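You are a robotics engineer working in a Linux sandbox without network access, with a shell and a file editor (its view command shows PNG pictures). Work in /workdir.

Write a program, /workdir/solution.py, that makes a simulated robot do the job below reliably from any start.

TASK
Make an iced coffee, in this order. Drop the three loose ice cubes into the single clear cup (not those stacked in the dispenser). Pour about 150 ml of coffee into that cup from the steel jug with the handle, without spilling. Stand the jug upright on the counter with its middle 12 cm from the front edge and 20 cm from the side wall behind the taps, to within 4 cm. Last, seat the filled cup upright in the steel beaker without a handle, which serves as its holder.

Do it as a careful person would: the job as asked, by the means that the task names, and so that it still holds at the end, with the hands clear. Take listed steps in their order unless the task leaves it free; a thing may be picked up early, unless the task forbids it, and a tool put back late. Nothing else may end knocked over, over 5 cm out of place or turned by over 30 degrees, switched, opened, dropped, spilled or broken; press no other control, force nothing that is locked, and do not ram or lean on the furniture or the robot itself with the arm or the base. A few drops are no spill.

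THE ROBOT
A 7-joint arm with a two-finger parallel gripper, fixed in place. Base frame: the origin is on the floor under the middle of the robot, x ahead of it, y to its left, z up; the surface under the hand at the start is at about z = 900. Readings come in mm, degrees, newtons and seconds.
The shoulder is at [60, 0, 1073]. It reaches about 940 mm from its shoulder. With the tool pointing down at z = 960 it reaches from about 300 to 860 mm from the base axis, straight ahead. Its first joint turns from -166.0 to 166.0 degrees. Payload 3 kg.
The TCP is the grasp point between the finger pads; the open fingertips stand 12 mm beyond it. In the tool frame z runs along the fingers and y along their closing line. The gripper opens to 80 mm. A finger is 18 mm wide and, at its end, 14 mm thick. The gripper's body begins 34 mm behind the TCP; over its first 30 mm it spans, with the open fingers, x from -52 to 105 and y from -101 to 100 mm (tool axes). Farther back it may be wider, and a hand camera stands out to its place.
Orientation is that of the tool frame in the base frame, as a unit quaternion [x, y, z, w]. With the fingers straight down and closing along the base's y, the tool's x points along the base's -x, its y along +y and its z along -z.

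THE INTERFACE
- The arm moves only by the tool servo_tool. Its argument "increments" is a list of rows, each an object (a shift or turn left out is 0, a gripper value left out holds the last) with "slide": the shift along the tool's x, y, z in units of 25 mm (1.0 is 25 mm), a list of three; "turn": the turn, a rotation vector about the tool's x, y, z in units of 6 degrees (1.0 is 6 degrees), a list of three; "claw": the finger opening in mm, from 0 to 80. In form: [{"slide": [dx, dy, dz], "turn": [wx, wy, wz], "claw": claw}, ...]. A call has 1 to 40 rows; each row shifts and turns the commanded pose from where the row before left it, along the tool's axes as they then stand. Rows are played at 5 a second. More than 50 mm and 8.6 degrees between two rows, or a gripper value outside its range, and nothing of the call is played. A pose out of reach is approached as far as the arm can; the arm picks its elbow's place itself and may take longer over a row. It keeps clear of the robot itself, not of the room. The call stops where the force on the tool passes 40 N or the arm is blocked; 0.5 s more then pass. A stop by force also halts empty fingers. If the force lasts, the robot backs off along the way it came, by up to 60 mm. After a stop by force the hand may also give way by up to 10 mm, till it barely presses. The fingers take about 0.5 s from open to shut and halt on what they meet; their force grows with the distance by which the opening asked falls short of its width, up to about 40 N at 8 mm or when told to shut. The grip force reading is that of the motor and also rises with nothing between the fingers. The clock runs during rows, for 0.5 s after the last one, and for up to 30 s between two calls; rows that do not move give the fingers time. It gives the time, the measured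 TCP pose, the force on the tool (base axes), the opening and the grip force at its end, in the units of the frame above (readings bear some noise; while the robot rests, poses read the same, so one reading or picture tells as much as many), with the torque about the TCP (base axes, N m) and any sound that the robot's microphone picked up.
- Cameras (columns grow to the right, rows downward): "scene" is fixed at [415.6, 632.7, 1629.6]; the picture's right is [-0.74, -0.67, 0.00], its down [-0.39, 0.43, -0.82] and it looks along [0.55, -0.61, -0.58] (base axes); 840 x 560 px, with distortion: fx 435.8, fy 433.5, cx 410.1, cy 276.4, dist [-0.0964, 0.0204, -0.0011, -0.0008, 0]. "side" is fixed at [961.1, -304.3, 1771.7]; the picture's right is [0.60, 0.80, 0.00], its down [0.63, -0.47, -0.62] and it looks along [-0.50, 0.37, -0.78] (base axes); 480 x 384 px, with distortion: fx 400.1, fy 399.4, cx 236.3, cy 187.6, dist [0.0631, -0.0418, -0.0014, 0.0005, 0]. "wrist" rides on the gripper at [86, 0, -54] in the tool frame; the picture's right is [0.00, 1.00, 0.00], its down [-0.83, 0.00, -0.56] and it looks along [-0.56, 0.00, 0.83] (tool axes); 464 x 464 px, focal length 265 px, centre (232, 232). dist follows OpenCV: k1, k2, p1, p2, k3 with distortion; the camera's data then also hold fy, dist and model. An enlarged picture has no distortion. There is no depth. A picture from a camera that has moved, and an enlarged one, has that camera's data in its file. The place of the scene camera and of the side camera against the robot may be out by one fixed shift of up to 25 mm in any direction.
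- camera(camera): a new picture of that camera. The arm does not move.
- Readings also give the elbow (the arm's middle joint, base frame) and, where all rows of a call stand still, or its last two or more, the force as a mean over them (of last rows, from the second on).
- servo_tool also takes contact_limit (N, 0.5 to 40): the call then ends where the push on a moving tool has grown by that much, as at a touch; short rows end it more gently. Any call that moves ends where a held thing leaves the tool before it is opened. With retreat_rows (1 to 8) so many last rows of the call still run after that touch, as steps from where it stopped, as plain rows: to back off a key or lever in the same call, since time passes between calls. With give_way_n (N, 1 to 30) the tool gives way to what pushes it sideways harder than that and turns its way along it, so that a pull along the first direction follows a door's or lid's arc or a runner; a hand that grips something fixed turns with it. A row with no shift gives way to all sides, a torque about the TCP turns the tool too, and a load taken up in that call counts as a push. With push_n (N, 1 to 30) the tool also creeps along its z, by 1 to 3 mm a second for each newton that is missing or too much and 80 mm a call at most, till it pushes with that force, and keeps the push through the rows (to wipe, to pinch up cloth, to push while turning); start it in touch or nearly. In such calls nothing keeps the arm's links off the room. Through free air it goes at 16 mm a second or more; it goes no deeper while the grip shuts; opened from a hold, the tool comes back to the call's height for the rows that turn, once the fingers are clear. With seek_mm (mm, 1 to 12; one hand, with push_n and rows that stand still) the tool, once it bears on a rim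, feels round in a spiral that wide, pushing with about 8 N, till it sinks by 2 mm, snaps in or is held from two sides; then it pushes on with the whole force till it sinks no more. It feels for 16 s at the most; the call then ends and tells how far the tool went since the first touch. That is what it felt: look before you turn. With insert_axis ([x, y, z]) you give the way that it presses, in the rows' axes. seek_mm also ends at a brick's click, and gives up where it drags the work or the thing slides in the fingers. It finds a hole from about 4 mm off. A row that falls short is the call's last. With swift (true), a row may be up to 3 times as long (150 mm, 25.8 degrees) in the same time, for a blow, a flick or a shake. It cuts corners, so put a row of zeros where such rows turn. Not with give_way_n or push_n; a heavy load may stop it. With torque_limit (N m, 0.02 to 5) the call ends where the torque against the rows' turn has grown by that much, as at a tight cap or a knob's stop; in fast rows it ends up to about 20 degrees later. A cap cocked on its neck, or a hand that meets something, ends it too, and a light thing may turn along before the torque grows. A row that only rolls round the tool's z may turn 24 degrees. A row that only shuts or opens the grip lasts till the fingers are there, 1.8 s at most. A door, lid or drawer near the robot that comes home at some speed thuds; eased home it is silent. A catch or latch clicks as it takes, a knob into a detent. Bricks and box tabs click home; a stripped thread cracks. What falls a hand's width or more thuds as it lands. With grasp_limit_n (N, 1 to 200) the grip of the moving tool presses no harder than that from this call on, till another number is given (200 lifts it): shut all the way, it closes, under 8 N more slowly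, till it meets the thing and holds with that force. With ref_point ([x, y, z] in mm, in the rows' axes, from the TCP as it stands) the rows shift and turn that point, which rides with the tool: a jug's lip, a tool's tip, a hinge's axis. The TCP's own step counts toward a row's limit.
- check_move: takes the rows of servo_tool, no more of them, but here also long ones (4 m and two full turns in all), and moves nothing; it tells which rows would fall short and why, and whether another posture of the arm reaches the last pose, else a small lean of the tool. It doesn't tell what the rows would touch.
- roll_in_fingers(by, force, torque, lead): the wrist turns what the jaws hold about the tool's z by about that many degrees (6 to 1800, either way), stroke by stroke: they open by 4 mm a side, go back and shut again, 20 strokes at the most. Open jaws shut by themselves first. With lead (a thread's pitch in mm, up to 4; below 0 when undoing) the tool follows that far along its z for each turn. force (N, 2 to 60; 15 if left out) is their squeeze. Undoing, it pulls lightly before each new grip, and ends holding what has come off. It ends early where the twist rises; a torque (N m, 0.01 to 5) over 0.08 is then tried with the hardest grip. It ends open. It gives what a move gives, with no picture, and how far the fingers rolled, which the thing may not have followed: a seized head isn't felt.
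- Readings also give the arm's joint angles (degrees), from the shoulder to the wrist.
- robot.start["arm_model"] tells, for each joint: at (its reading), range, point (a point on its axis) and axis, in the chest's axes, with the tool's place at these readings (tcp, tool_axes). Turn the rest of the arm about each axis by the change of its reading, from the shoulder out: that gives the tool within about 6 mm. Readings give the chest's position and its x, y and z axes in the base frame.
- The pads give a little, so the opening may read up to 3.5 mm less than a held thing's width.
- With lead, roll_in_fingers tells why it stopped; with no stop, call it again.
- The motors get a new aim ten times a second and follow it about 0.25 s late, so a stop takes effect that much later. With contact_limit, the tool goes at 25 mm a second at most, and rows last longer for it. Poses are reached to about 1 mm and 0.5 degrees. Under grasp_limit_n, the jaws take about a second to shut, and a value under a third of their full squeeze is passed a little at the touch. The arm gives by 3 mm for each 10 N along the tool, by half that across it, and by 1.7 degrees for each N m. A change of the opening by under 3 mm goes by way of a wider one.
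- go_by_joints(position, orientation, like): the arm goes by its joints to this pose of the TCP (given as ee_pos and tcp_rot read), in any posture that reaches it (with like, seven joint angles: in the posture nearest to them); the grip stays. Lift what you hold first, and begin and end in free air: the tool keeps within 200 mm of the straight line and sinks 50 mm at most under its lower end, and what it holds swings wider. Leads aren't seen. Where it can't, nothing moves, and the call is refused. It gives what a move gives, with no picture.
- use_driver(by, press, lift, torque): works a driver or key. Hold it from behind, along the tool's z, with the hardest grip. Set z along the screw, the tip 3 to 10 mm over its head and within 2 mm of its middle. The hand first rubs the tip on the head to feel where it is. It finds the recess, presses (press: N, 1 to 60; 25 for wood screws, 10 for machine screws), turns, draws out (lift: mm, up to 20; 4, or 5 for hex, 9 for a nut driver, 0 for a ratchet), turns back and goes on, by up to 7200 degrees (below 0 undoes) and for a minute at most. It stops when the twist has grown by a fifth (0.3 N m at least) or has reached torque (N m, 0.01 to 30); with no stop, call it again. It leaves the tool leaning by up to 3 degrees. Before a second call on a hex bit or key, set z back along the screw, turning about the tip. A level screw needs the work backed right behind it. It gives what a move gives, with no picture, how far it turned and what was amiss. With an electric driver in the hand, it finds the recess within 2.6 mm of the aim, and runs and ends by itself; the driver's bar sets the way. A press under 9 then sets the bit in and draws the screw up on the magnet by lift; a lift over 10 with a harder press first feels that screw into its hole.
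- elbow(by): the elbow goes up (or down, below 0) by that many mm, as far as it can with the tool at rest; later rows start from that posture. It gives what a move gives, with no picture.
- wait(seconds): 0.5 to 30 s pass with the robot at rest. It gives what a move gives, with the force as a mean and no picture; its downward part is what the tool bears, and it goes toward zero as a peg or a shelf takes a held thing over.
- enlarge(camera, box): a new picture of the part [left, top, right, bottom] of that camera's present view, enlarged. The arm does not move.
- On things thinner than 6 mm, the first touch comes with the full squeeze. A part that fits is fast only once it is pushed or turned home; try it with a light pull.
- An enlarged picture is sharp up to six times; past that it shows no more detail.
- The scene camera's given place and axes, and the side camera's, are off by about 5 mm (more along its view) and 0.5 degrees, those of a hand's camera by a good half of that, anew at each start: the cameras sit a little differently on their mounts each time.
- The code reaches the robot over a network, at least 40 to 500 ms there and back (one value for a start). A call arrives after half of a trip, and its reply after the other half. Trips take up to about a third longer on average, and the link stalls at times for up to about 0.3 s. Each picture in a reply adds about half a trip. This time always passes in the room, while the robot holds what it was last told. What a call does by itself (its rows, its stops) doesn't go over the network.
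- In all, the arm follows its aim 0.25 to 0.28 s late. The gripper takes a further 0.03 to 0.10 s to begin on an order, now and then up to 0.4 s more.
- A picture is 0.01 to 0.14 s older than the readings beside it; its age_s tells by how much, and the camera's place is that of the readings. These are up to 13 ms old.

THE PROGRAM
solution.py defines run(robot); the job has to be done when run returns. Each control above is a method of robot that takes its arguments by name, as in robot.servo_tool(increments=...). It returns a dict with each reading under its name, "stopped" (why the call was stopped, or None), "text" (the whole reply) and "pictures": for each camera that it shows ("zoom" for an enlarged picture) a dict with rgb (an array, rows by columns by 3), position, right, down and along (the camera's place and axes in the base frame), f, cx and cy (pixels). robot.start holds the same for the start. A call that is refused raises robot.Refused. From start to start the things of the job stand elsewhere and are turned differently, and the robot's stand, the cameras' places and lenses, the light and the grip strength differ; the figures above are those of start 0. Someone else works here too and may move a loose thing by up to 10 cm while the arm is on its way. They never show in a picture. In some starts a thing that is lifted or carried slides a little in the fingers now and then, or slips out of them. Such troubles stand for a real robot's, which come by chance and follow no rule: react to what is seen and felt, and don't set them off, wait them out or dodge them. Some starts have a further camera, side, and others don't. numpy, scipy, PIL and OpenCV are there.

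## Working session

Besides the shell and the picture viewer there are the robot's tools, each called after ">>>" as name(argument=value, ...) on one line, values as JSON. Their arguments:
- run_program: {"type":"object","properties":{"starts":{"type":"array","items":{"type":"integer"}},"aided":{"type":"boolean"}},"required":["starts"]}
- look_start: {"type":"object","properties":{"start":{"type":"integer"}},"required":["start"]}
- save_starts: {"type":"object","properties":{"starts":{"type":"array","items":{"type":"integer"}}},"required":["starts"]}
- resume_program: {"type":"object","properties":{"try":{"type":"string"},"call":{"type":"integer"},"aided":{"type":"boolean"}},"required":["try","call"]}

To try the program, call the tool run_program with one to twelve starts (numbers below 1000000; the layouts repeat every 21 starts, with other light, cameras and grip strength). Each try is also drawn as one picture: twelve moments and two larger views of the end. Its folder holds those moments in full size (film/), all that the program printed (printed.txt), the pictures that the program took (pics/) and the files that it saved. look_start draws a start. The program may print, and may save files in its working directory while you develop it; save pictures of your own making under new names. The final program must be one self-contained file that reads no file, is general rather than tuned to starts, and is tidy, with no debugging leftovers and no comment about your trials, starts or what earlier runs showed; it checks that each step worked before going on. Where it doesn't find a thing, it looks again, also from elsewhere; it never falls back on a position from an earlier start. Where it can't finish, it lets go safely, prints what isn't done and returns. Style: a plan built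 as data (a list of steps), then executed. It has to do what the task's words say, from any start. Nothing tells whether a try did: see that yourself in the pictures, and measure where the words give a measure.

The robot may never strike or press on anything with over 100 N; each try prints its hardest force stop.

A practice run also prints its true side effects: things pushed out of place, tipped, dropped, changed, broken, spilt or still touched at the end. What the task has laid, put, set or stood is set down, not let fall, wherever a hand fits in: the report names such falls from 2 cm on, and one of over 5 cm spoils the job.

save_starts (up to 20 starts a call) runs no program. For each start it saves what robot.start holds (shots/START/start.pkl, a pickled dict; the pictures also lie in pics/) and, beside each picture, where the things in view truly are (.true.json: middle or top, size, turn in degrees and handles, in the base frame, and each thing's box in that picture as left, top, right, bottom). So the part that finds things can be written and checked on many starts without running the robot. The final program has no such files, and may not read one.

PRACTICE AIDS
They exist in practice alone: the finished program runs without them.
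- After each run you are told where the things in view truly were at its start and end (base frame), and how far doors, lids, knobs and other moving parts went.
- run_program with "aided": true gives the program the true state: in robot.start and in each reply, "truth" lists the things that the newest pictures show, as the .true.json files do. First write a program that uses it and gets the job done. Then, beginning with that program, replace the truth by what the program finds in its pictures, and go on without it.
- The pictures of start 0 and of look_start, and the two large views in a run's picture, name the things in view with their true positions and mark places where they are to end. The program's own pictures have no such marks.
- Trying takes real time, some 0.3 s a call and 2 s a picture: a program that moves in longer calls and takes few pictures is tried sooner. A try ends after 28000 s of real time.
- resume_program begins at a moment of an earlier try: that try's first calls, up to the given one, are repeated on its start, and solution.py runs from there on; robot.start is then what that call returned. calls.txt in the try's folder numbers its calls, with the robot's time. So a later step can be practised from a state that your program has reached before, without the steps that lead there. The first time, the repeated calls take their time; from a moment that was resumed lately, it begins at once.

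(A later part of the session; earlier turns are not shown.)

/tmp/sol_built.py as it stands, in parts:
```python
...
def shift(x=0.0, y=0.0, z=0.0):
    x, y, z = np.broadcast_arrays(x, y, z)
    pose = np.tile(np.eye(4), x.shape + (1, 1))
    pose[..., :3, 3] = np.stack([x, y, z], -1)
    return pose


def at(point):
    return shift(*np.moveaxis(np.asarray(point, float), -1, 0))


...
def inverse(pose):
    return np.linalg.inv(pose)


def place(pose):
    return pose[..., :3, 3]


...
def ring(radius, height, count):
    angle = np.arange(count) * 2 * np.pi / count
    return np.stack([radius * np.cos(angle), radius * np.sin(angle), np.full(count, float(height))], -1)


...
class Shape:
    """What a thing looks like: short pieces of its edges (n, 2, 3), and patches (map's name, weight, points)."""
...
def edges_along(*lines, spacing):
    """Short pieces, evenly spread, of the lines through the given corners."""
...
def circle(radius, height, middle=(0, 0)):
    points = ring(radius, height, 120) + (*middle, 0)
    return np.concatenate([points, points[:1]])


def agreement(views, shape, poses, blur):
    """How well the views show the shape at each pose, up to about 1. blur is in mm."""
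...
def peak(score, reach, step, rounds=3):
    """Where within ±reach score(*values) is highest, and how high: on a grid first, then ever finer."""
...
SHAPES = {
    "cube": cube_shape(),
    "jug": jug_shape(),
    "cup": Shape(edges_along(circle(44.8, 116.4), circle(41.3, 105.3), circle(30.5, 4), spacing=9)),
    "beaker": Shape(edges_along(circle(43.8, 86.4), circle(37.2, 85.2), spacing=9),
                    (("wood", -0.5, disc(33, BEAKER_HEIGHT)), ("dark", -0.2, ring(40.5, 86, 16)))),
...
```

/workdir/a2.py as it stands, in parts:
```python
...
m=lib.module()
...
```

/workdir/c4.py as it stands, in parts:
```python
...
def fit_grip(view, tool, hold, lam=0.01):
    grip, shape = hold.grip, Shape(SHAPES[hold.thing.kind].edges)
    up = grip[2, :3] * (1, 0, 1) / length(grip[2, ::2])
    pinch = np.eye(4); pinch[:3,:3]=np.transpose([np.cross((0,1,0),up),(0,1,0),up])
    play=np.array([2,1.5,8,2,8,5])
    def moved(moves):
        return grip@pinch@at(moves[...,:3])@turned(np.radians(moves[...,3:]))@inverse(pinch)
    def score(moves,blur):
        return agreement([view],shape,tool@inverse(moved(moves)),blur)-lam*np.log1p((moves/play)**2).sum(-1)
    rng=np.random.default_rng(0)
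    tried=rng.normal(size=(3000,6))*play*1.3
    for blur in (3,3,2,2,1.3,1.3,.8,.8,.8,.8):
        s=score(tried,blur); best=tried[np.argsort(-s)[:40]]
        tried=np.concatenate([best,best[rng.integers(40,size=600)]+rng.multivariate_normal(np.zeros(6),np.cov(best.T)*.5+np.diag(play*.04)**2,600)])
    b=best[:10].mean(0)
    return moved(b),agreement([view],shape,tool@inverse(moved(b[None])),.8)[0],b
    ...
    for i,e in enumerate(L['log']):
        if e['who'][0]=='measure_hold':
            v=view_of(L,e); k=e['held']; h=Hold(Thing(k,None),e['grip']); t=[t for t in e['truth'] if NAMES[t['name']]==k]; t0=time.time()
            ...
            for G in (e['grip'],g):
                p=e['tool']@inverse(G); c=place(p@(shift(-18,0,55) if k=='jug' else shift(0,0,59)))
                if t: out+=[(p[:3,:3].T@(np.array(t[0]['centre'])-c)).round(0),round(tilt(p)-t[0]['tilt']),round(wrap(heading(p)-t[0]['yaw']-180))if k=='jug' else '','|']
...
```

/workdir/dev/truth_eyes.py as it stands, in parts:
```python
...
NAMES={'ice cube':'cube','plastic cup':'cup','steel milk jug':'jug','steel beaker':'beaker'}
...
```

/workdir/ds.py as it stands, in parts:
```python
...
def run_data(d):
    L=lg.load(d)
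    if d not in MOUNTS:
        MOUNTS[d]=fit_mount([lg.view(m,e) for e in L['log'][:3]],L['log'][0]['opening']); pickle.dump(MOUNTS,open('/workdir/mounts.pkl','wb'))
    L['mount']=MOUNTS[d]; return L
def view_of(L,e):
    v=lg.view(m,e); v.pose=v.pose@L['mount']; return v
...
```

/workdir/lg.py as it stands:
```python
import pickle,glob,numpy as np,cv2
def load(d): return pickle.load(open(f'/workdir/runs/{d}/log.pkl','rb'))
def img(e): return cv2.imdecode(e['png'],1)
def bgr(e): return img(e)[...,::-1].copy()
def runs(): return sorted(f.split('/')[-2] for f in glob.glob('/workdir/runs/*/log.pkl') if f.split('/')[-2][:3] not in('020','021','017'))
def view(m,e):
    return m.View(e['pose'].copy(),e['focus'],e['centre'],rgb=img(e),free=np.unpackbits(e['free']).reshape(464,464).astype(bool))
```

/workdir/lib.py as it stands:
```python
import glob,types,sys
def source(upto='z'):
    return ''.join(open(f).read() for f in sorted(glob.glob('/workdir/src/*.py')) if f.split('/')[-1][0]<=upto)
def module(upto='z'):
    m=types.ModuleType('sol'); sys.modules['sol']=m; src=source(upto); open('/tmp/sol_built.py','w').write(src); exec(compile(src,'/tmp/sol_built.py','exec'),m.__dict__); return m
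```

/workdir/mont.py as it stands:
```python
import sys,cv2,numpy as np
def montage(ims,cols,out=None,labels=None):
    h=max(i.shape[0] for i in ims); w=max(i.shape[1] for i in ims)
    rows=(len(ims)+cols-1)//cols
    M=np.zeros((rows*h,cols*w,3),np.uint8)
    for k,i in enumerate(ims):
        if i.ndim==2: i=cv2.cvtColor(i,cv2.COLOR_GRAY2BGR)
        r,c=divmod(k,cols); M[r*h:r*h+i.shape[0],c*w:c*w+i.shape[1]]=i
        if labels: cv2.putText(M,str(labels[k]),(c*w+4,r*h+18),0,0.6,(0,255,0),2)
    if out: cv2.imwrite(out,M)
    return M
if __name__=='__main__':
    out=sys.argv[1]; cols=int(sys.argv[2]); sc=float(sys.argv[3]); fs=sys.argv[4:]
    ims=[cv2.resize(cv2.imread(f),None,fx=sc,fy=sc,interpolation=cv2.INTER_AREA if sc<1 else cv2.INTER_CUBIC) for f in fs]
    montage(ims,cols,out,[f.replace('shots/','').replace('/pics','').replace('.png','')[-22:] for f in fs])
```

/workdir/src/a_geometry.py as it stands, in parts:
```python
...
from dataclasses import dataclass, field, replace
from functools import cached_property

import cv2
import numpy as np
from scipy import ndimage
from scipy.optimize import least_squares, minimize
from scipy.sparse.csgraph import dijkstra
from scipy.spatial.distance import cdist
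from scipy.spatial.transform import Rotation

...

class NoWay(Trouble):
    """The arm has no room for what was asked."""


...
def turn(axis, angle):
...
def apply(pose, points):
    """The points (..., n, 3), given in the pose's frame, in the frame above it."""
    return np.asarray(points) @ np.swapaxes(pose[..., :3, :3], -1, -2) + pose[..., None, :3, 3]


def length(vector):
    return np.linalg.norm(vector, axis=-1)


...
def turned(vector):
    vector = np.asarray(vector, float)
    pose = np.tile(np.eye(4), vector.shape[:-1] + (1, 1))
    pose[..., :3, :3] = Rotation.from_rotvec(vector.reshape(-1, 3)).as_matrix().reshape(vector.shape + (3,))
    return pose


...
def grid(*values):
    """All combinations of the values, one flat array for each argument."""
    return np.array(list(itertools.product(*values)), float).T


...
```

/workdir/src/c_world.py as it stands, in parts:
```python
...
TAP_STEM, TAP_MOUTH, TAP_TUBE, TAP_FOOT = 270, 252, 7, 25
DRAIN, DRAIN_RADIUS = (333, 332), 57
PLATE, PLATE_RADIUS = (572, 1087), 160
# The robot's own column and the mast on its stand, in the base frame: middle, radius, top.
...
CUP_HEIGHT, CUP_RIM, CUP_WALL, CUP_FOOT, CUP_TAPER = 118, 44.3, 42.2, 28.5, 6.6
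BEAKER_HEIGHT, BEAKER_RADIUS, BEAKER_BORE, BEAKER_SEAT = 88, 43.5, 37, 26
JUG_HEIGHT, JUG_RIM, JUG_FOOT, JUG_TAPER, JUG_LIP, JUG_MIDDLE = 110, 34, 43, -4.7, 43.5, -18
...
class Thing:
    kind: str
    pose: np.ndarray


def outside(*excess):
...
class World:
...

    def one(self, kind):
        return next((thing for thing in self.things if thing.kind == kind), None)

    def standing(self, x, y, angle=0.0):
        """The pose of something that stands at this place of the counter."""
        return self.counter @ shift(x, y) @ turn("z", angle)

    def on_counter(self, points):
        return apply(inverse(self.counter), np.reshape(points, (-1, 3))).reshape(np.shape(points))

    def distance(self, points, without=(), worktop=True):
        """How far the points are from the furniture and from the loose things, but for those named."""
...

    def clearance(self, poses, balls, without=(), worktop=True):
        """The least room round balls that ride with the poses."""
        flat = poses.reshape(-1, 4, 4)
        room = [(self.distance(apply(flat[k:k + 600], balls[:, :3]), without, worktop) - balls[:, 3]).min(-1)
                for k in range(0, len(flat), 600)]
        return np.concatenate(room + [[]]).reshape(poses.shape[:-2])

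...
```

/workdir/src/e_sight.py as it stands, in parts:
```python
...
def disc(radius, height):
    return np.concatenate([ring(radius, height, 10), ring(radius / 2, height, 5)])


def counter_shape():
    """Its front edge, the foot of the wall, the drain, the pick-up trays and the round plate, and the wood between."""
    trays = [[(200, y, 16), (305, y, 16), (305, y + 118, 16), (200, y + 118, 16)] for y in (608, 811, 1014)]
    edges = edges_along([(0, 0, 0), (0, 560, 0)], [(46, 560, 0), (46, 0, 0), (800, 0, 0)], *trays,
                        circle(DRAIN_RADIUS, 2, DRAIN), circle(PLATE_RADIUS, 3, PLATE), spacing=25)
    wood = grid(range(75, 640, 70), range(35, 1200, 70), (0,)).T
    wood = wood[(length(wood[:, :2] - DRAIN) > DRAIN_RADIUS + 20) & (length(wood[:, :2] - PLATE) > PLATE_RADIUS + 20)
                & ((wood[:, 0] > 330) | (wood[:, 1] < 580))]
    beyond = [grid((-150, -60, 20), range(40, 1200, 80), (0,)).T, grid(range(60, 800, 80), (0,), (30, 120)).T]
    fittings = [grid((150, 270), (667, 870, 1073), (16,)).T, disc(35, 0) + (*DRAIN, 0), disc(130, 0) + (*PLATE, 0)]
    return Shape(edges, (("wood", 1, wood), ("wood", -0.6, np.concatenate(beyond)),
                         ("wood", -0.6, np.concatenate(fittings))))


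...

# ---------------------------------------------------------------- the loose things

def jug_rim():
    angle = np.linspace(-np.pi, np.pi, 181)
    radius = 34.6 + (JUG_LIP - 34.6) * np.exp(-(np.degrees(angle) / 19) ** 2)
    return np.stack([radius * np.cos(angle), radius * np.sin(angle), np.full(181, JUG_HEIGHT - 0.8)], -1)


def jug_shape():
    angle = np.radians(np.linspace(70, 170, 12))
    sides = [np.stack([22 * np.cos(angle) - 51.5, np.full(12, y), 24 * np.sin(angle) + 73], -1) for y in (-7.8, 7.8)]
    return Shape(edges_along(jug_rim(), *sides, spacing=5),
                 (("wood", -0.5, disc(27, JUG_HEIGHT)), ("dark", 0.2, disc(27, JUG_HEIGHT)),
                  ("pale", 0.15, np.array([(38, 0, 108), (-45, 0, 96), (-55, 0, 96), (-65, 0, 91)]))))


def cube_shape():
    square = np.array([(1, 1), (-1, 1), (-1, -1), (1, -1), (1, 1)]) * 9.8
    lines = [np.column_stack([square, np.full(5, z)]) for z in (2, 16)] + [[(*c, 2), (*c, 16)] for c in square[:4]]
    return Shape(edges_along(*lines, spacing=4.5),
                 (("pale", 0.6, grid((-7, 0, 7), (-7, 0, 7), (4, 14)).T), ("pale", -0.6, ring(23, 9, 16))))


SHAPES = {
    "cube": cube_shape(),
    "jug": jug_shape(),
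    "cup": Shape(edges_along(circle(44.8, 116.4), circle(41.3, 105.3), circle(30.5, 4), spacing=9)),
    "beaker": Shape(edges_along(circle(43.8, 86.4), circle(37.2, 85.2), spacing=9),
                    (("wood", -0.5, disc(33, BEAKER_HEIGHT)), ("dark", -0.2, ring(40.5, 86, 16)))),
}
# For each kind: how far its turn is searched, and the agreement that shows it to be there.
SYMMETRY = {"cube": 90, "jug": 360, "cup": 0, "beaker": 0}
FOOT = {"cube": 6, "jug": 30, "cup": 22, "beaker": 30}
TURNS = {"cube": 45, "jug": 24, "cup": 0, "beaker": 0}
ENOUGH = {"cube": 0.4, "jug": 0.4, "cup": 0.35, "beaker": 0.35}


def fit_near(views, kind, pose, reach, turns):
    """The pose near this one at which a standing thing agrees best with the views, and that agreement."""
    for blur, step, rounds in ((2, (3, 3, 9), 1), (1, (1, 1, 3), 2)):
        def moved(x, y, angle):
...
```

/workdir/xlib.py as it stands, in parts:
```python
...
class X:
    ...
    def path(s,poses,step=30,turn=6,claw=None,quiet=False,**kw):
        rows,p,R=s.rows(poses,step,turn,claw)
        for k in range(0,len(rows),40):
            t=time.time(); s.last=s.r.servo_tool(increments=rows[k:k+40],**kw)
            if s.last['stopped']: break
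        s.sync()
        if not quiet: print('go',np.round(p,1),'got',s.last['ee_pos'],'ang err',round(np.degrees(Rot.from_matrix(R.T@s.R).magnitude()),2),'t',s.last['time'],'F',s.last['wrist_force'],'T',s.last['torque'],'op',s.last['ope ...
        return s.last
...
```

View /workdir/v/s.png

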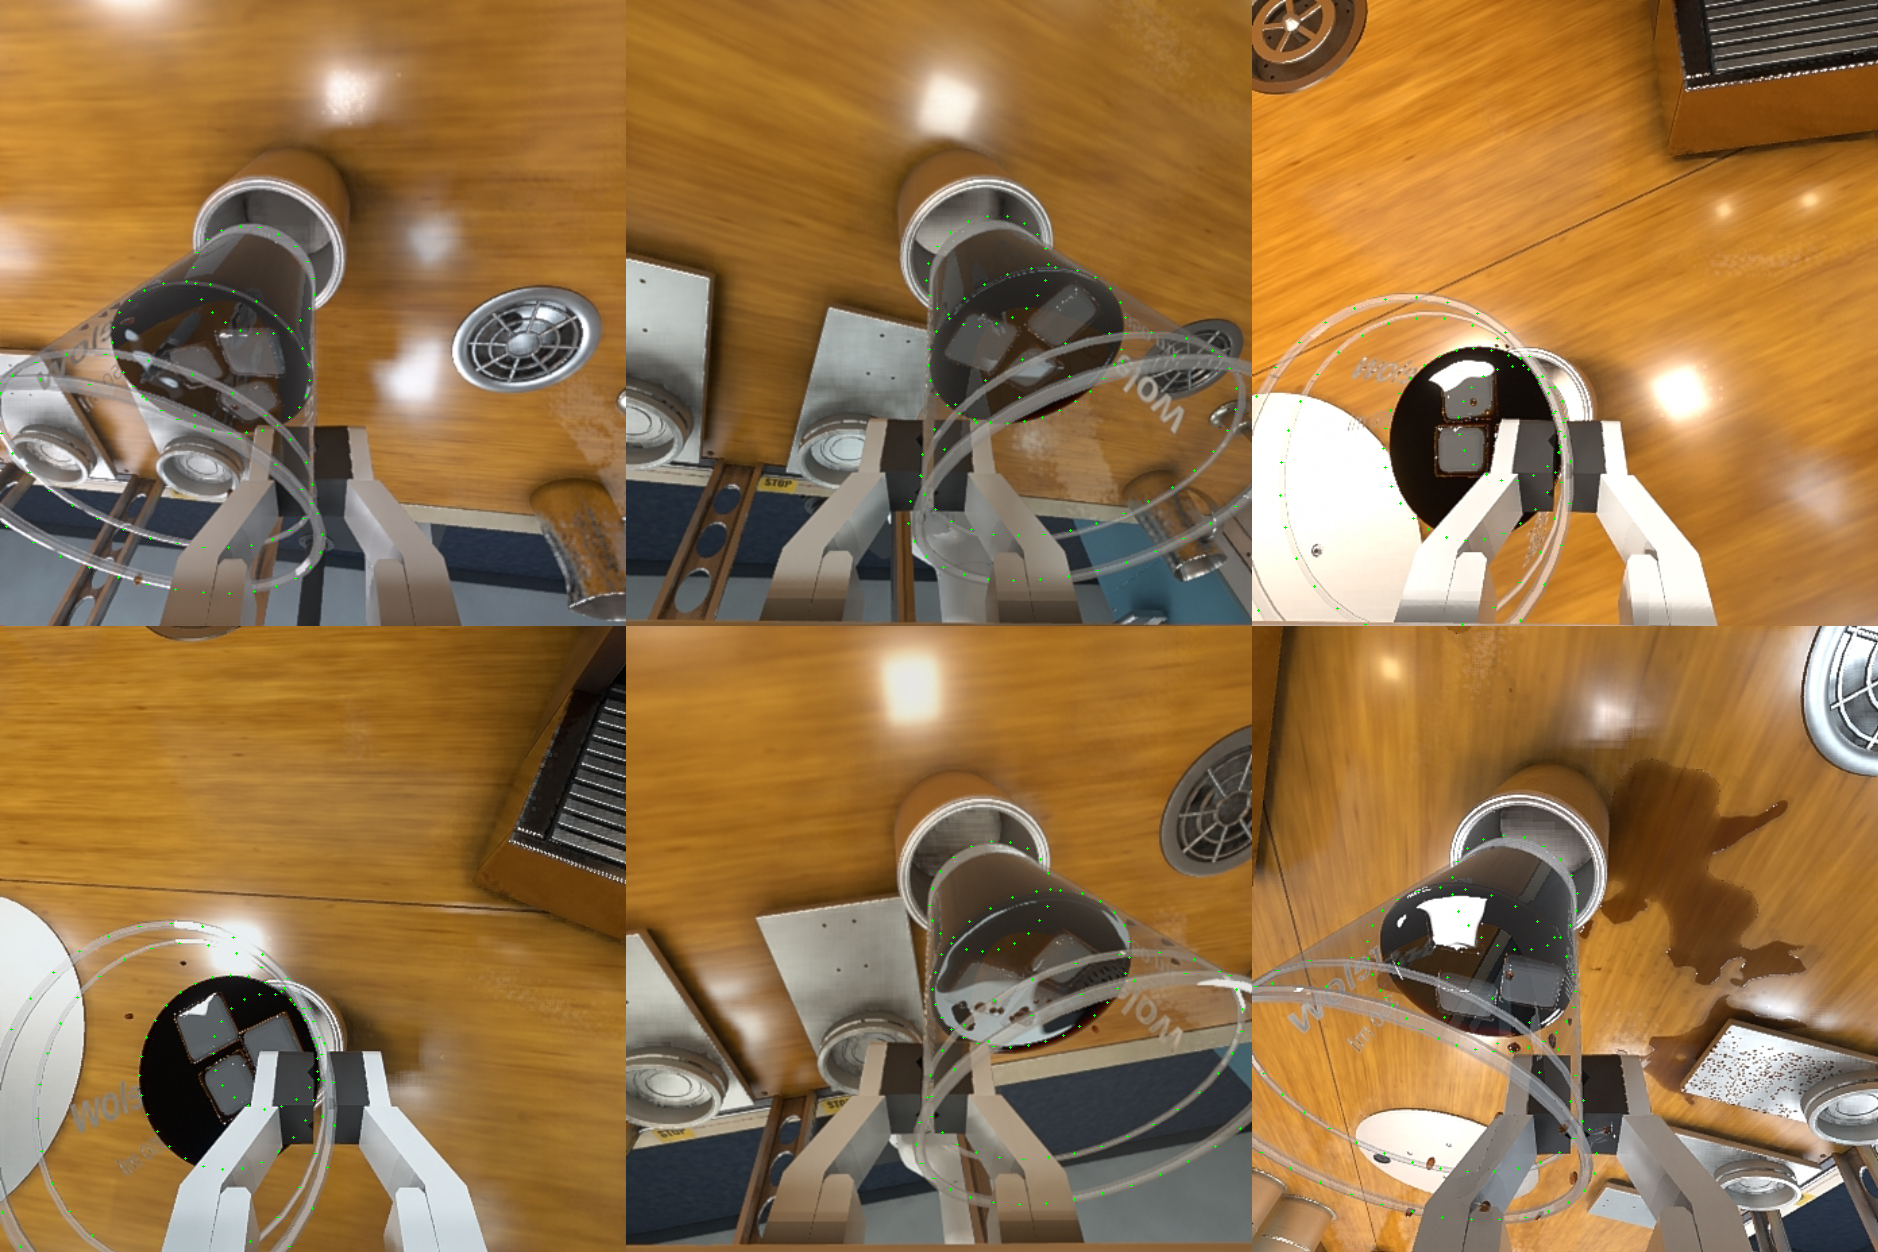

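```bash
cd /workdir; cat > c6.py <<'E'
from ds import *
import sys
D=[]
for d in lg.runs():
    if d[:3]<'025': continue
    L=run_data(d)
    for i,e in enumerate(L['log']):
      if e['who'][0]=='measure_hold' and e['held']=='cup':
        v=view_of(L,e); p=e['tool']@inverse(e['grip']); t=[t for t in e['truth'] if NAMES[t['name']]=='cup'][0]
        p=at(np.array(t['centre'])-place(p@shift(z=59)))@p; D.append((v,p))
for r0,z0 in ((44.8,116.4),(41.3,105.3),(35.5,65)):
    S=lambda r,z:Shape(edges_along(circle(r0+r,z0+z),spacing=5))
    b,s=peak(lambda r,z:np.array([np.mean([agreement([v],S(a,b),p[None],1)[0] for v,p in D]) for a,b in zip(r,z)]),(2,3),(1,1),2); print(b+(r0,z0),s)
for v,p in D:
    b,s=peak(lambda z:np.array([agreement([v],Shape(edges_along(circle(35.5+a*.115,65+a),spacing=5)),p[None],1)[0] for a in z]),(12,),(1,),1); print(b+65,s)
E
python3 c6.py
python3 - <<'E'
s=open('/workdir/c4.py').read()
s=s.replace("Shape(SHAPES[hold.thing.kind].edges)","Shape(SHAPES['jug'].edges) if hold.thing.kind=='jug' else Shape(edges_along(circle(44.5,116.8),circle(41.3,105.3),circle(35.5,65),spacing=5),(('dark',.3,ring(30,65,20)),))")
s=s.replace("if e['who'][0]=='measure_hold':","if e['who'][0]=='measure_hold' and e['held']==sys.argv[2]:")
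s=s.replace("(shift(-18,0,55) if k=='jug' else shift(0,0,59))","(shift(-18,0,55) if k=='jug' else shift(0,0,59))")
open('/workdir/c4.py','w').write(s)
E
python3 c4.py 0.02 cup;python3 c4.py 0.04 cup
```

```text
[ 45.55 116.4 ] 0.5636745595982094
[ 41.3  105.55] 0.5665776421250718
[35.25 64.5 ] 0.5942407407378614
[65.5] 0.5913542111174094
[63.5] 0.5969442129135132
[62.5] 0.7628406414981953
[65.] 0.9221650652148822
[65.] 0.6556522250175476
[58.] 0.6007303595542908
start1 48 cup 0.67 [ 1. -0.  0.] -1  | [1. 0. 1.] 0  | [ 0.  0.  1. -0.  1. -1.]
start12 44 cup 0.63 [-2.  1. -1.] -1  | [-0.  1.  0.] -1  | [1. 1. 1. 1. 0. 1.]
start2 43 cup 0.91 [ 0. -0. -1.] -1  | [-1.  1.  1.] 1  | [-0.  2.  1. -2.  0.  3.]
start5 39 cup 0.89 [-2. -1. -1.] -1  | [ 0.  0. -1.] 0  | [ 2. -1. -0. -1.  1.  1.]
start7 44 cup 0.69 [ 0. -0. -0.] -1  | [-1.  0.  1.] 0  | [-0. -0.  1. -0.  1. -1.]
start9 53 cup 0.55 [-1. -1.  0.] -1  | [-1. -5.  0.] 3  | [-0.  1. -0. -1. -5. -0.]
0.16378521919250488
start1 48 cup 0.68 [ 1. -0.  0.] -1  | [1. 0. 1.] 0  | [ 0.  0.  1.  0.  1. -1.]
start12 44 cup 0.62 [-2.  1. -1.] -1  | [-1.  1.  1.] -1  | [1. 0. 1. 1. 1. 1.]
start2 43 cup 0.87 [ 0. -0. -1.] -1  | [-0.  2.  0.] 0  | [ 0.  0.  1. -1. -0.  2.]
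start5 39 cup 0.88 [-2. -1. -1.] -1  | [ 0.  0. -0.] 1  | [ 0. -0. -1. -1. -0.  2.]
start7 44 cup 0.69 [ 0. -0. -0.] -1  | [-1.  0.  1.] 0  | [-0. -0.  1. -0.  1. -1.]
start9 53 cup 0.55 [-1. -1.  0.] -1  | [-1. -5.  0.] 3  | [-0.  0. -0. -0. -5. -0.]
0.16488885879516602
```

```bash
cd /workdir; python3 - <<'E'
s=open('src/e_sight.py').read()
a=s.index('# ---------------------------------------------------------------- the loose things')
head=s[:a]
head=head.replace("[(0, 0, 0), (0, 560, 0)], [(46, 560, 0), (46, 0, 0), (800, 0, 0)]","[(3, 0, 0), (3, 560, 0)], [(49, 560, 0), (49, 0, 0), (800, 0, 0)]")
head=head.replace("[[(200, y, 16), (305, y, 16), (305, y + 118, 16), (200, y + 118, 16)] for y in (608, 811, 1014)]","[[(200, y, 13), (305, y, 13), (305, y + 118, 13), (200, y + 118, 13)] for y in (607, 810, 1013)]")
rest='''# ---------------------------------------------------------------- the loose things

def cube_shape():
    square = np.array([(1, 1), (-1, 1), (-1, -1), (1, -1), (1, 1)]) * 9.8
    lines = [np.column_stack([square, np.full(5, z)]) for z in (2, 16)] + [[(*c, 2), (*c, 16)] for c in square[:4]]
    return Shape(edges_along(*lines, spacing=4.5),
                 (("pale", 0.6, grid((-7, 0, 7), (-7, 0, 7), (4, 14)).T), ("pale", -0.6, ring(23, 9, 16))))


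def jug_shape():
    """The rim with the spout, the sides of the handle, and the dark inside."""
    angle = np.linspace(-np.pi, np.pi, 181)
    radius = 34.6 + (JUG_LIP - 34.6) * np.exp(-(np.degrees(angle) / 19) ** 2)
    rim = np.stack([radius * np.cos(angle), radius * np.sin(angle), np.full(181, JUG_HEIGHT - 0.8)], -1)
    angle = np.radians(np.linspace(70, 170, 12))
    sides = [np.stack([22 * np.cos(angle) - 51.5, np.full(12, y), 24 * np.sin(angle) + 73], -1) for y in (-7.8, 7.8)]
    return Shape(edges_along(rim, *sides, spacing=5),
                 (("wood", -0.5, disc(27, JUG_HEIGHT)), ("dark", 0.2, disc(27, JUG_HEIGHT)),
                  ("pale", 0.15, np.array([(38, 0, 108), (-45, 0, 96), (-55, 0, 96), (-65, 0, 91)]))))


def cup_shape(coffee=0.0):
    """The rim, the ridge under it, and the foot or else the surface of so many ml of coffee with the ice in it."""
    rings = circle(45, 116.4), circle(41.3, 105.4)
    if coffee < 25:
        return Shape(edges_along(*rings, circle(30.5, 4), spacing=7))
    level = np.interp(coffee, (25, 90, 150, 230), (23, 46, 64, 83))
    radius = 27.8 + level * np.tan(np.radians(CUP_TAPER))
    return Shape(edges_along(*rings, circle(radius, level), spacing=7), (("dark", 0.15, ring(radius - 5, level, 20)),))


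def beaker_shape():
    return Shape(edges_along(circle(43.8, 86.4), circle(37.2, 85.2), spacing=9),
                 (("wood", -0.5, disc(33, BEAKER_HEIGHT)), ("dark", -0.2, ring(40.5, 86, 16))))


SHAPES = {"cube": cube_shape(), "jug": jug_shape(), "cup": cup_shape(), "beaker": beaker_shape()}
# For each kind: the turn after which it looks the same, the room it needs, the agreement that shows it to be there.
PERIOD = {"cube": 90, "jug": 360, "cup": 0, "beaker": 0}
FOOT = {"cube": 6, "jug": 30, "cup": 22, "beaker": 30}
ENOUGH = {"cube": 0.48, "jug": 0.55, "cup": 0.38, "beaker": 0.5}


def outline(thing):
    return apply(thing.pose, thing.shape.edges[:, 0])


def fit_near(views, thing, pose, reach, turns):
    """The pose near this one at which a standing thing agrees best with the views, and that agreement."""
    for blur, step, rounds in ((2, (3, 3, 9), 1), (1, (1, 1, 3), 2)):
        def moved(x, y, angle):
            return pose @ shift(x, y) @ turn("z", angle)

        best, score = peak(lambda *move: agreement(views, thing.shape, moved(*move), blur),
                           (reach, reach, turns), step if turns else (*step[:2], 1e-3), rounds)
        pose, reach, turns = moved(*best), 2, min(turns, 6)
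    return pose, score


def fit_thing(view, thing):
    """Where the view shows the thing, if that is close to its known pose."""
    pose, score = fit_near([view], thing, thing.pose, 15 if thing.kind == "cube" else 21,
                           min(PERIOD[thing.kind] / 2, 45))
    return pose if score > ENOUGH[thing.kind] else None


def search(views, world, thing, surplus=0.0):
    """Where on the free worktop the views show the thing best, if they show it well enough."""
    across, along = np.arange(55, 780, 5), np.arange(15, 920, 5)
    poses = world.standing(*grid(across, along))
    room = world.distance(place(poses @ shift(z=12)), without=(thing,), worktop=False)
    possible = (room > FOOT[thing.kind]) & (length(place(poses)[:, :2]) < 1050)
    if thing.kind == "cube":
        possible &= length(world.on_counter(place(poses))[:, :2] - DRAIN) > DRAIN_RADIUS + 3
    scores = np.full(len(poses), -np.inf)
    scores[possible] = agreement(views, thing.shape, poses[possible], 3)
    tops = ndimage.maximum_filter(scores.reshape(len(across), -1), 7).ravel() == scores
    likely = poses[np.argsort(np.where(tops, -scores, np.inf))[:8]]
    pose, score = max((fit_near(views, thing, pose, 6, PERIOD[thing.kind] / 2) for pose in likely), key=itemgetter(1))
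    return pose if score > ENOUGH[thing.kind] + surplus else None


# How far a pinched wall may shift and turn: along the rim, between the pads, and up.
PINCH_PLAY = np.array([2, 1.5, 8, 2, 8, 5])


def fit_grip(view, tool, shape, grip, random):
    """The grip near this one in which the view shows a vessel that is held by its wall, if there is one."""
    up = grip[2, :3] * (1, 0, 1) / length(grip[2, ::2])
    pinch = np.eye(4)
    pinch[:3, :3] = np.transpose([np.cross((0, 1, 0), up), (0, 1, 0), up])
    moves = random.normal(size=(3000, 6)) * PINCH_PLAY * 1.3
    for blur in (3, 3, 2, 2, 1.3, 1.3, 0.8, 0.8, 0.8, 0.8):
        grips = grip @ pinch @ at(moves[:, :3]) @ turned(np.radians(moves[:, 3:])) @ inverse(pinch)
        scores = (agreement([view], shape, tool @ inverse(grips), blur)
                  - 0.025 * np.log1p((moves / PINCH_PLAY) ** 2).sum(-1))
        best = moves[np.argsort(-scores)[:40]]
        spread = np.cov(best.T) / 2 + np.diag(PINCH_PLAY / 25) ** 2
        moves = np.concatenate([best, random.choice(best, 600) + random.multivariate_normal(np.zeros(6), spread, 600)])
    return grips[scores.argmax()] if scores.max() > 0.3 else None
'''
open('src/e_sight.py','w').write(head+rest)

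w=open('src/c_world.py').read()
w=w.replace("(333, 332), 57","(333, 334), 57").replace("(572, 1087), 160","(566, 1089), 160")
w=w.replace('''    kind: str
    pose: np.ndarray
''','''    kind: str
    shape: "Shape"
    pose: np.ndarray = None
''')
w=w.replace('''    def one(self, kind):
        return next((thing for thing in self.things if thing.kind == kind), None)

''','')
w=w.replace('''    def clearance(self, poses''','''    def hides(self, eyes, points):
        """For each eye (n, 3) and each point (m, 3): whether something stands between them."""
        rays = points + np.linspace(0, 1, 20)[1:, None, None, None] * (eyes[:, None] - points)
        return self.distance(rays, worktop=False).min(0) < -3

    def clearance(self, poses''')
w=w.replace("def hides(self, eyes, points):","def hides(self, eyes, points, without=()):").replace("self.distance(rays, worktop=False)","self.distance(rays, without, worktop=False)")
open('src/c_world.py','w').write(w)
g=open('src/a_geometry.py').read()
g=g.replace('''from functools import cached_property
''','''from functools import cached_property
from operator import itemgetter
''').replace('''from scipy.optimize import least_squares, minimize
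from scipy.sparse.csgraph import dijkstra
from scipy.spatial.distance import cdist
''','').replace('''class NoWay(Trouble):
    """The arm has no room for what was asked."""
''','''class BadGrip(Trouble):
    """A step cannot be finished with the thing held as it is."""
''')
open('src/a_geometry.py','w').write(g)
f=open('src/f_motion.py').read().replace('NoWay','BadGrip'); open('src/f_motion.py','w').write(f)
E
python3 - <<'E'
import sys; sys.path.insert(0,'/workdir')
import lg,collections
for d in lg.runs():
    L=lg.load(d); print(d,[(m[1],m[2]) for m in L['moves'] if m[0]=='heard'])
E
python3 a2.py | head -40
```

```text
018_start3 [(27, 'thud')]
019_start0 []
019_start1 [(27, 'thud')]
019_start12 [(98, 'thud')]
019_start14 [(27, 'thud')]
019_start17 [(109, 'thud')]
019_start9 [(27, 'thud'), (94, 'thud')]
025_start1 [(29, 'thud')]
025_start12 []
025_start2 []
025_start5 []
025_start7 [(29, 'thud')]
025_start9 [(29, 'thud')]
```

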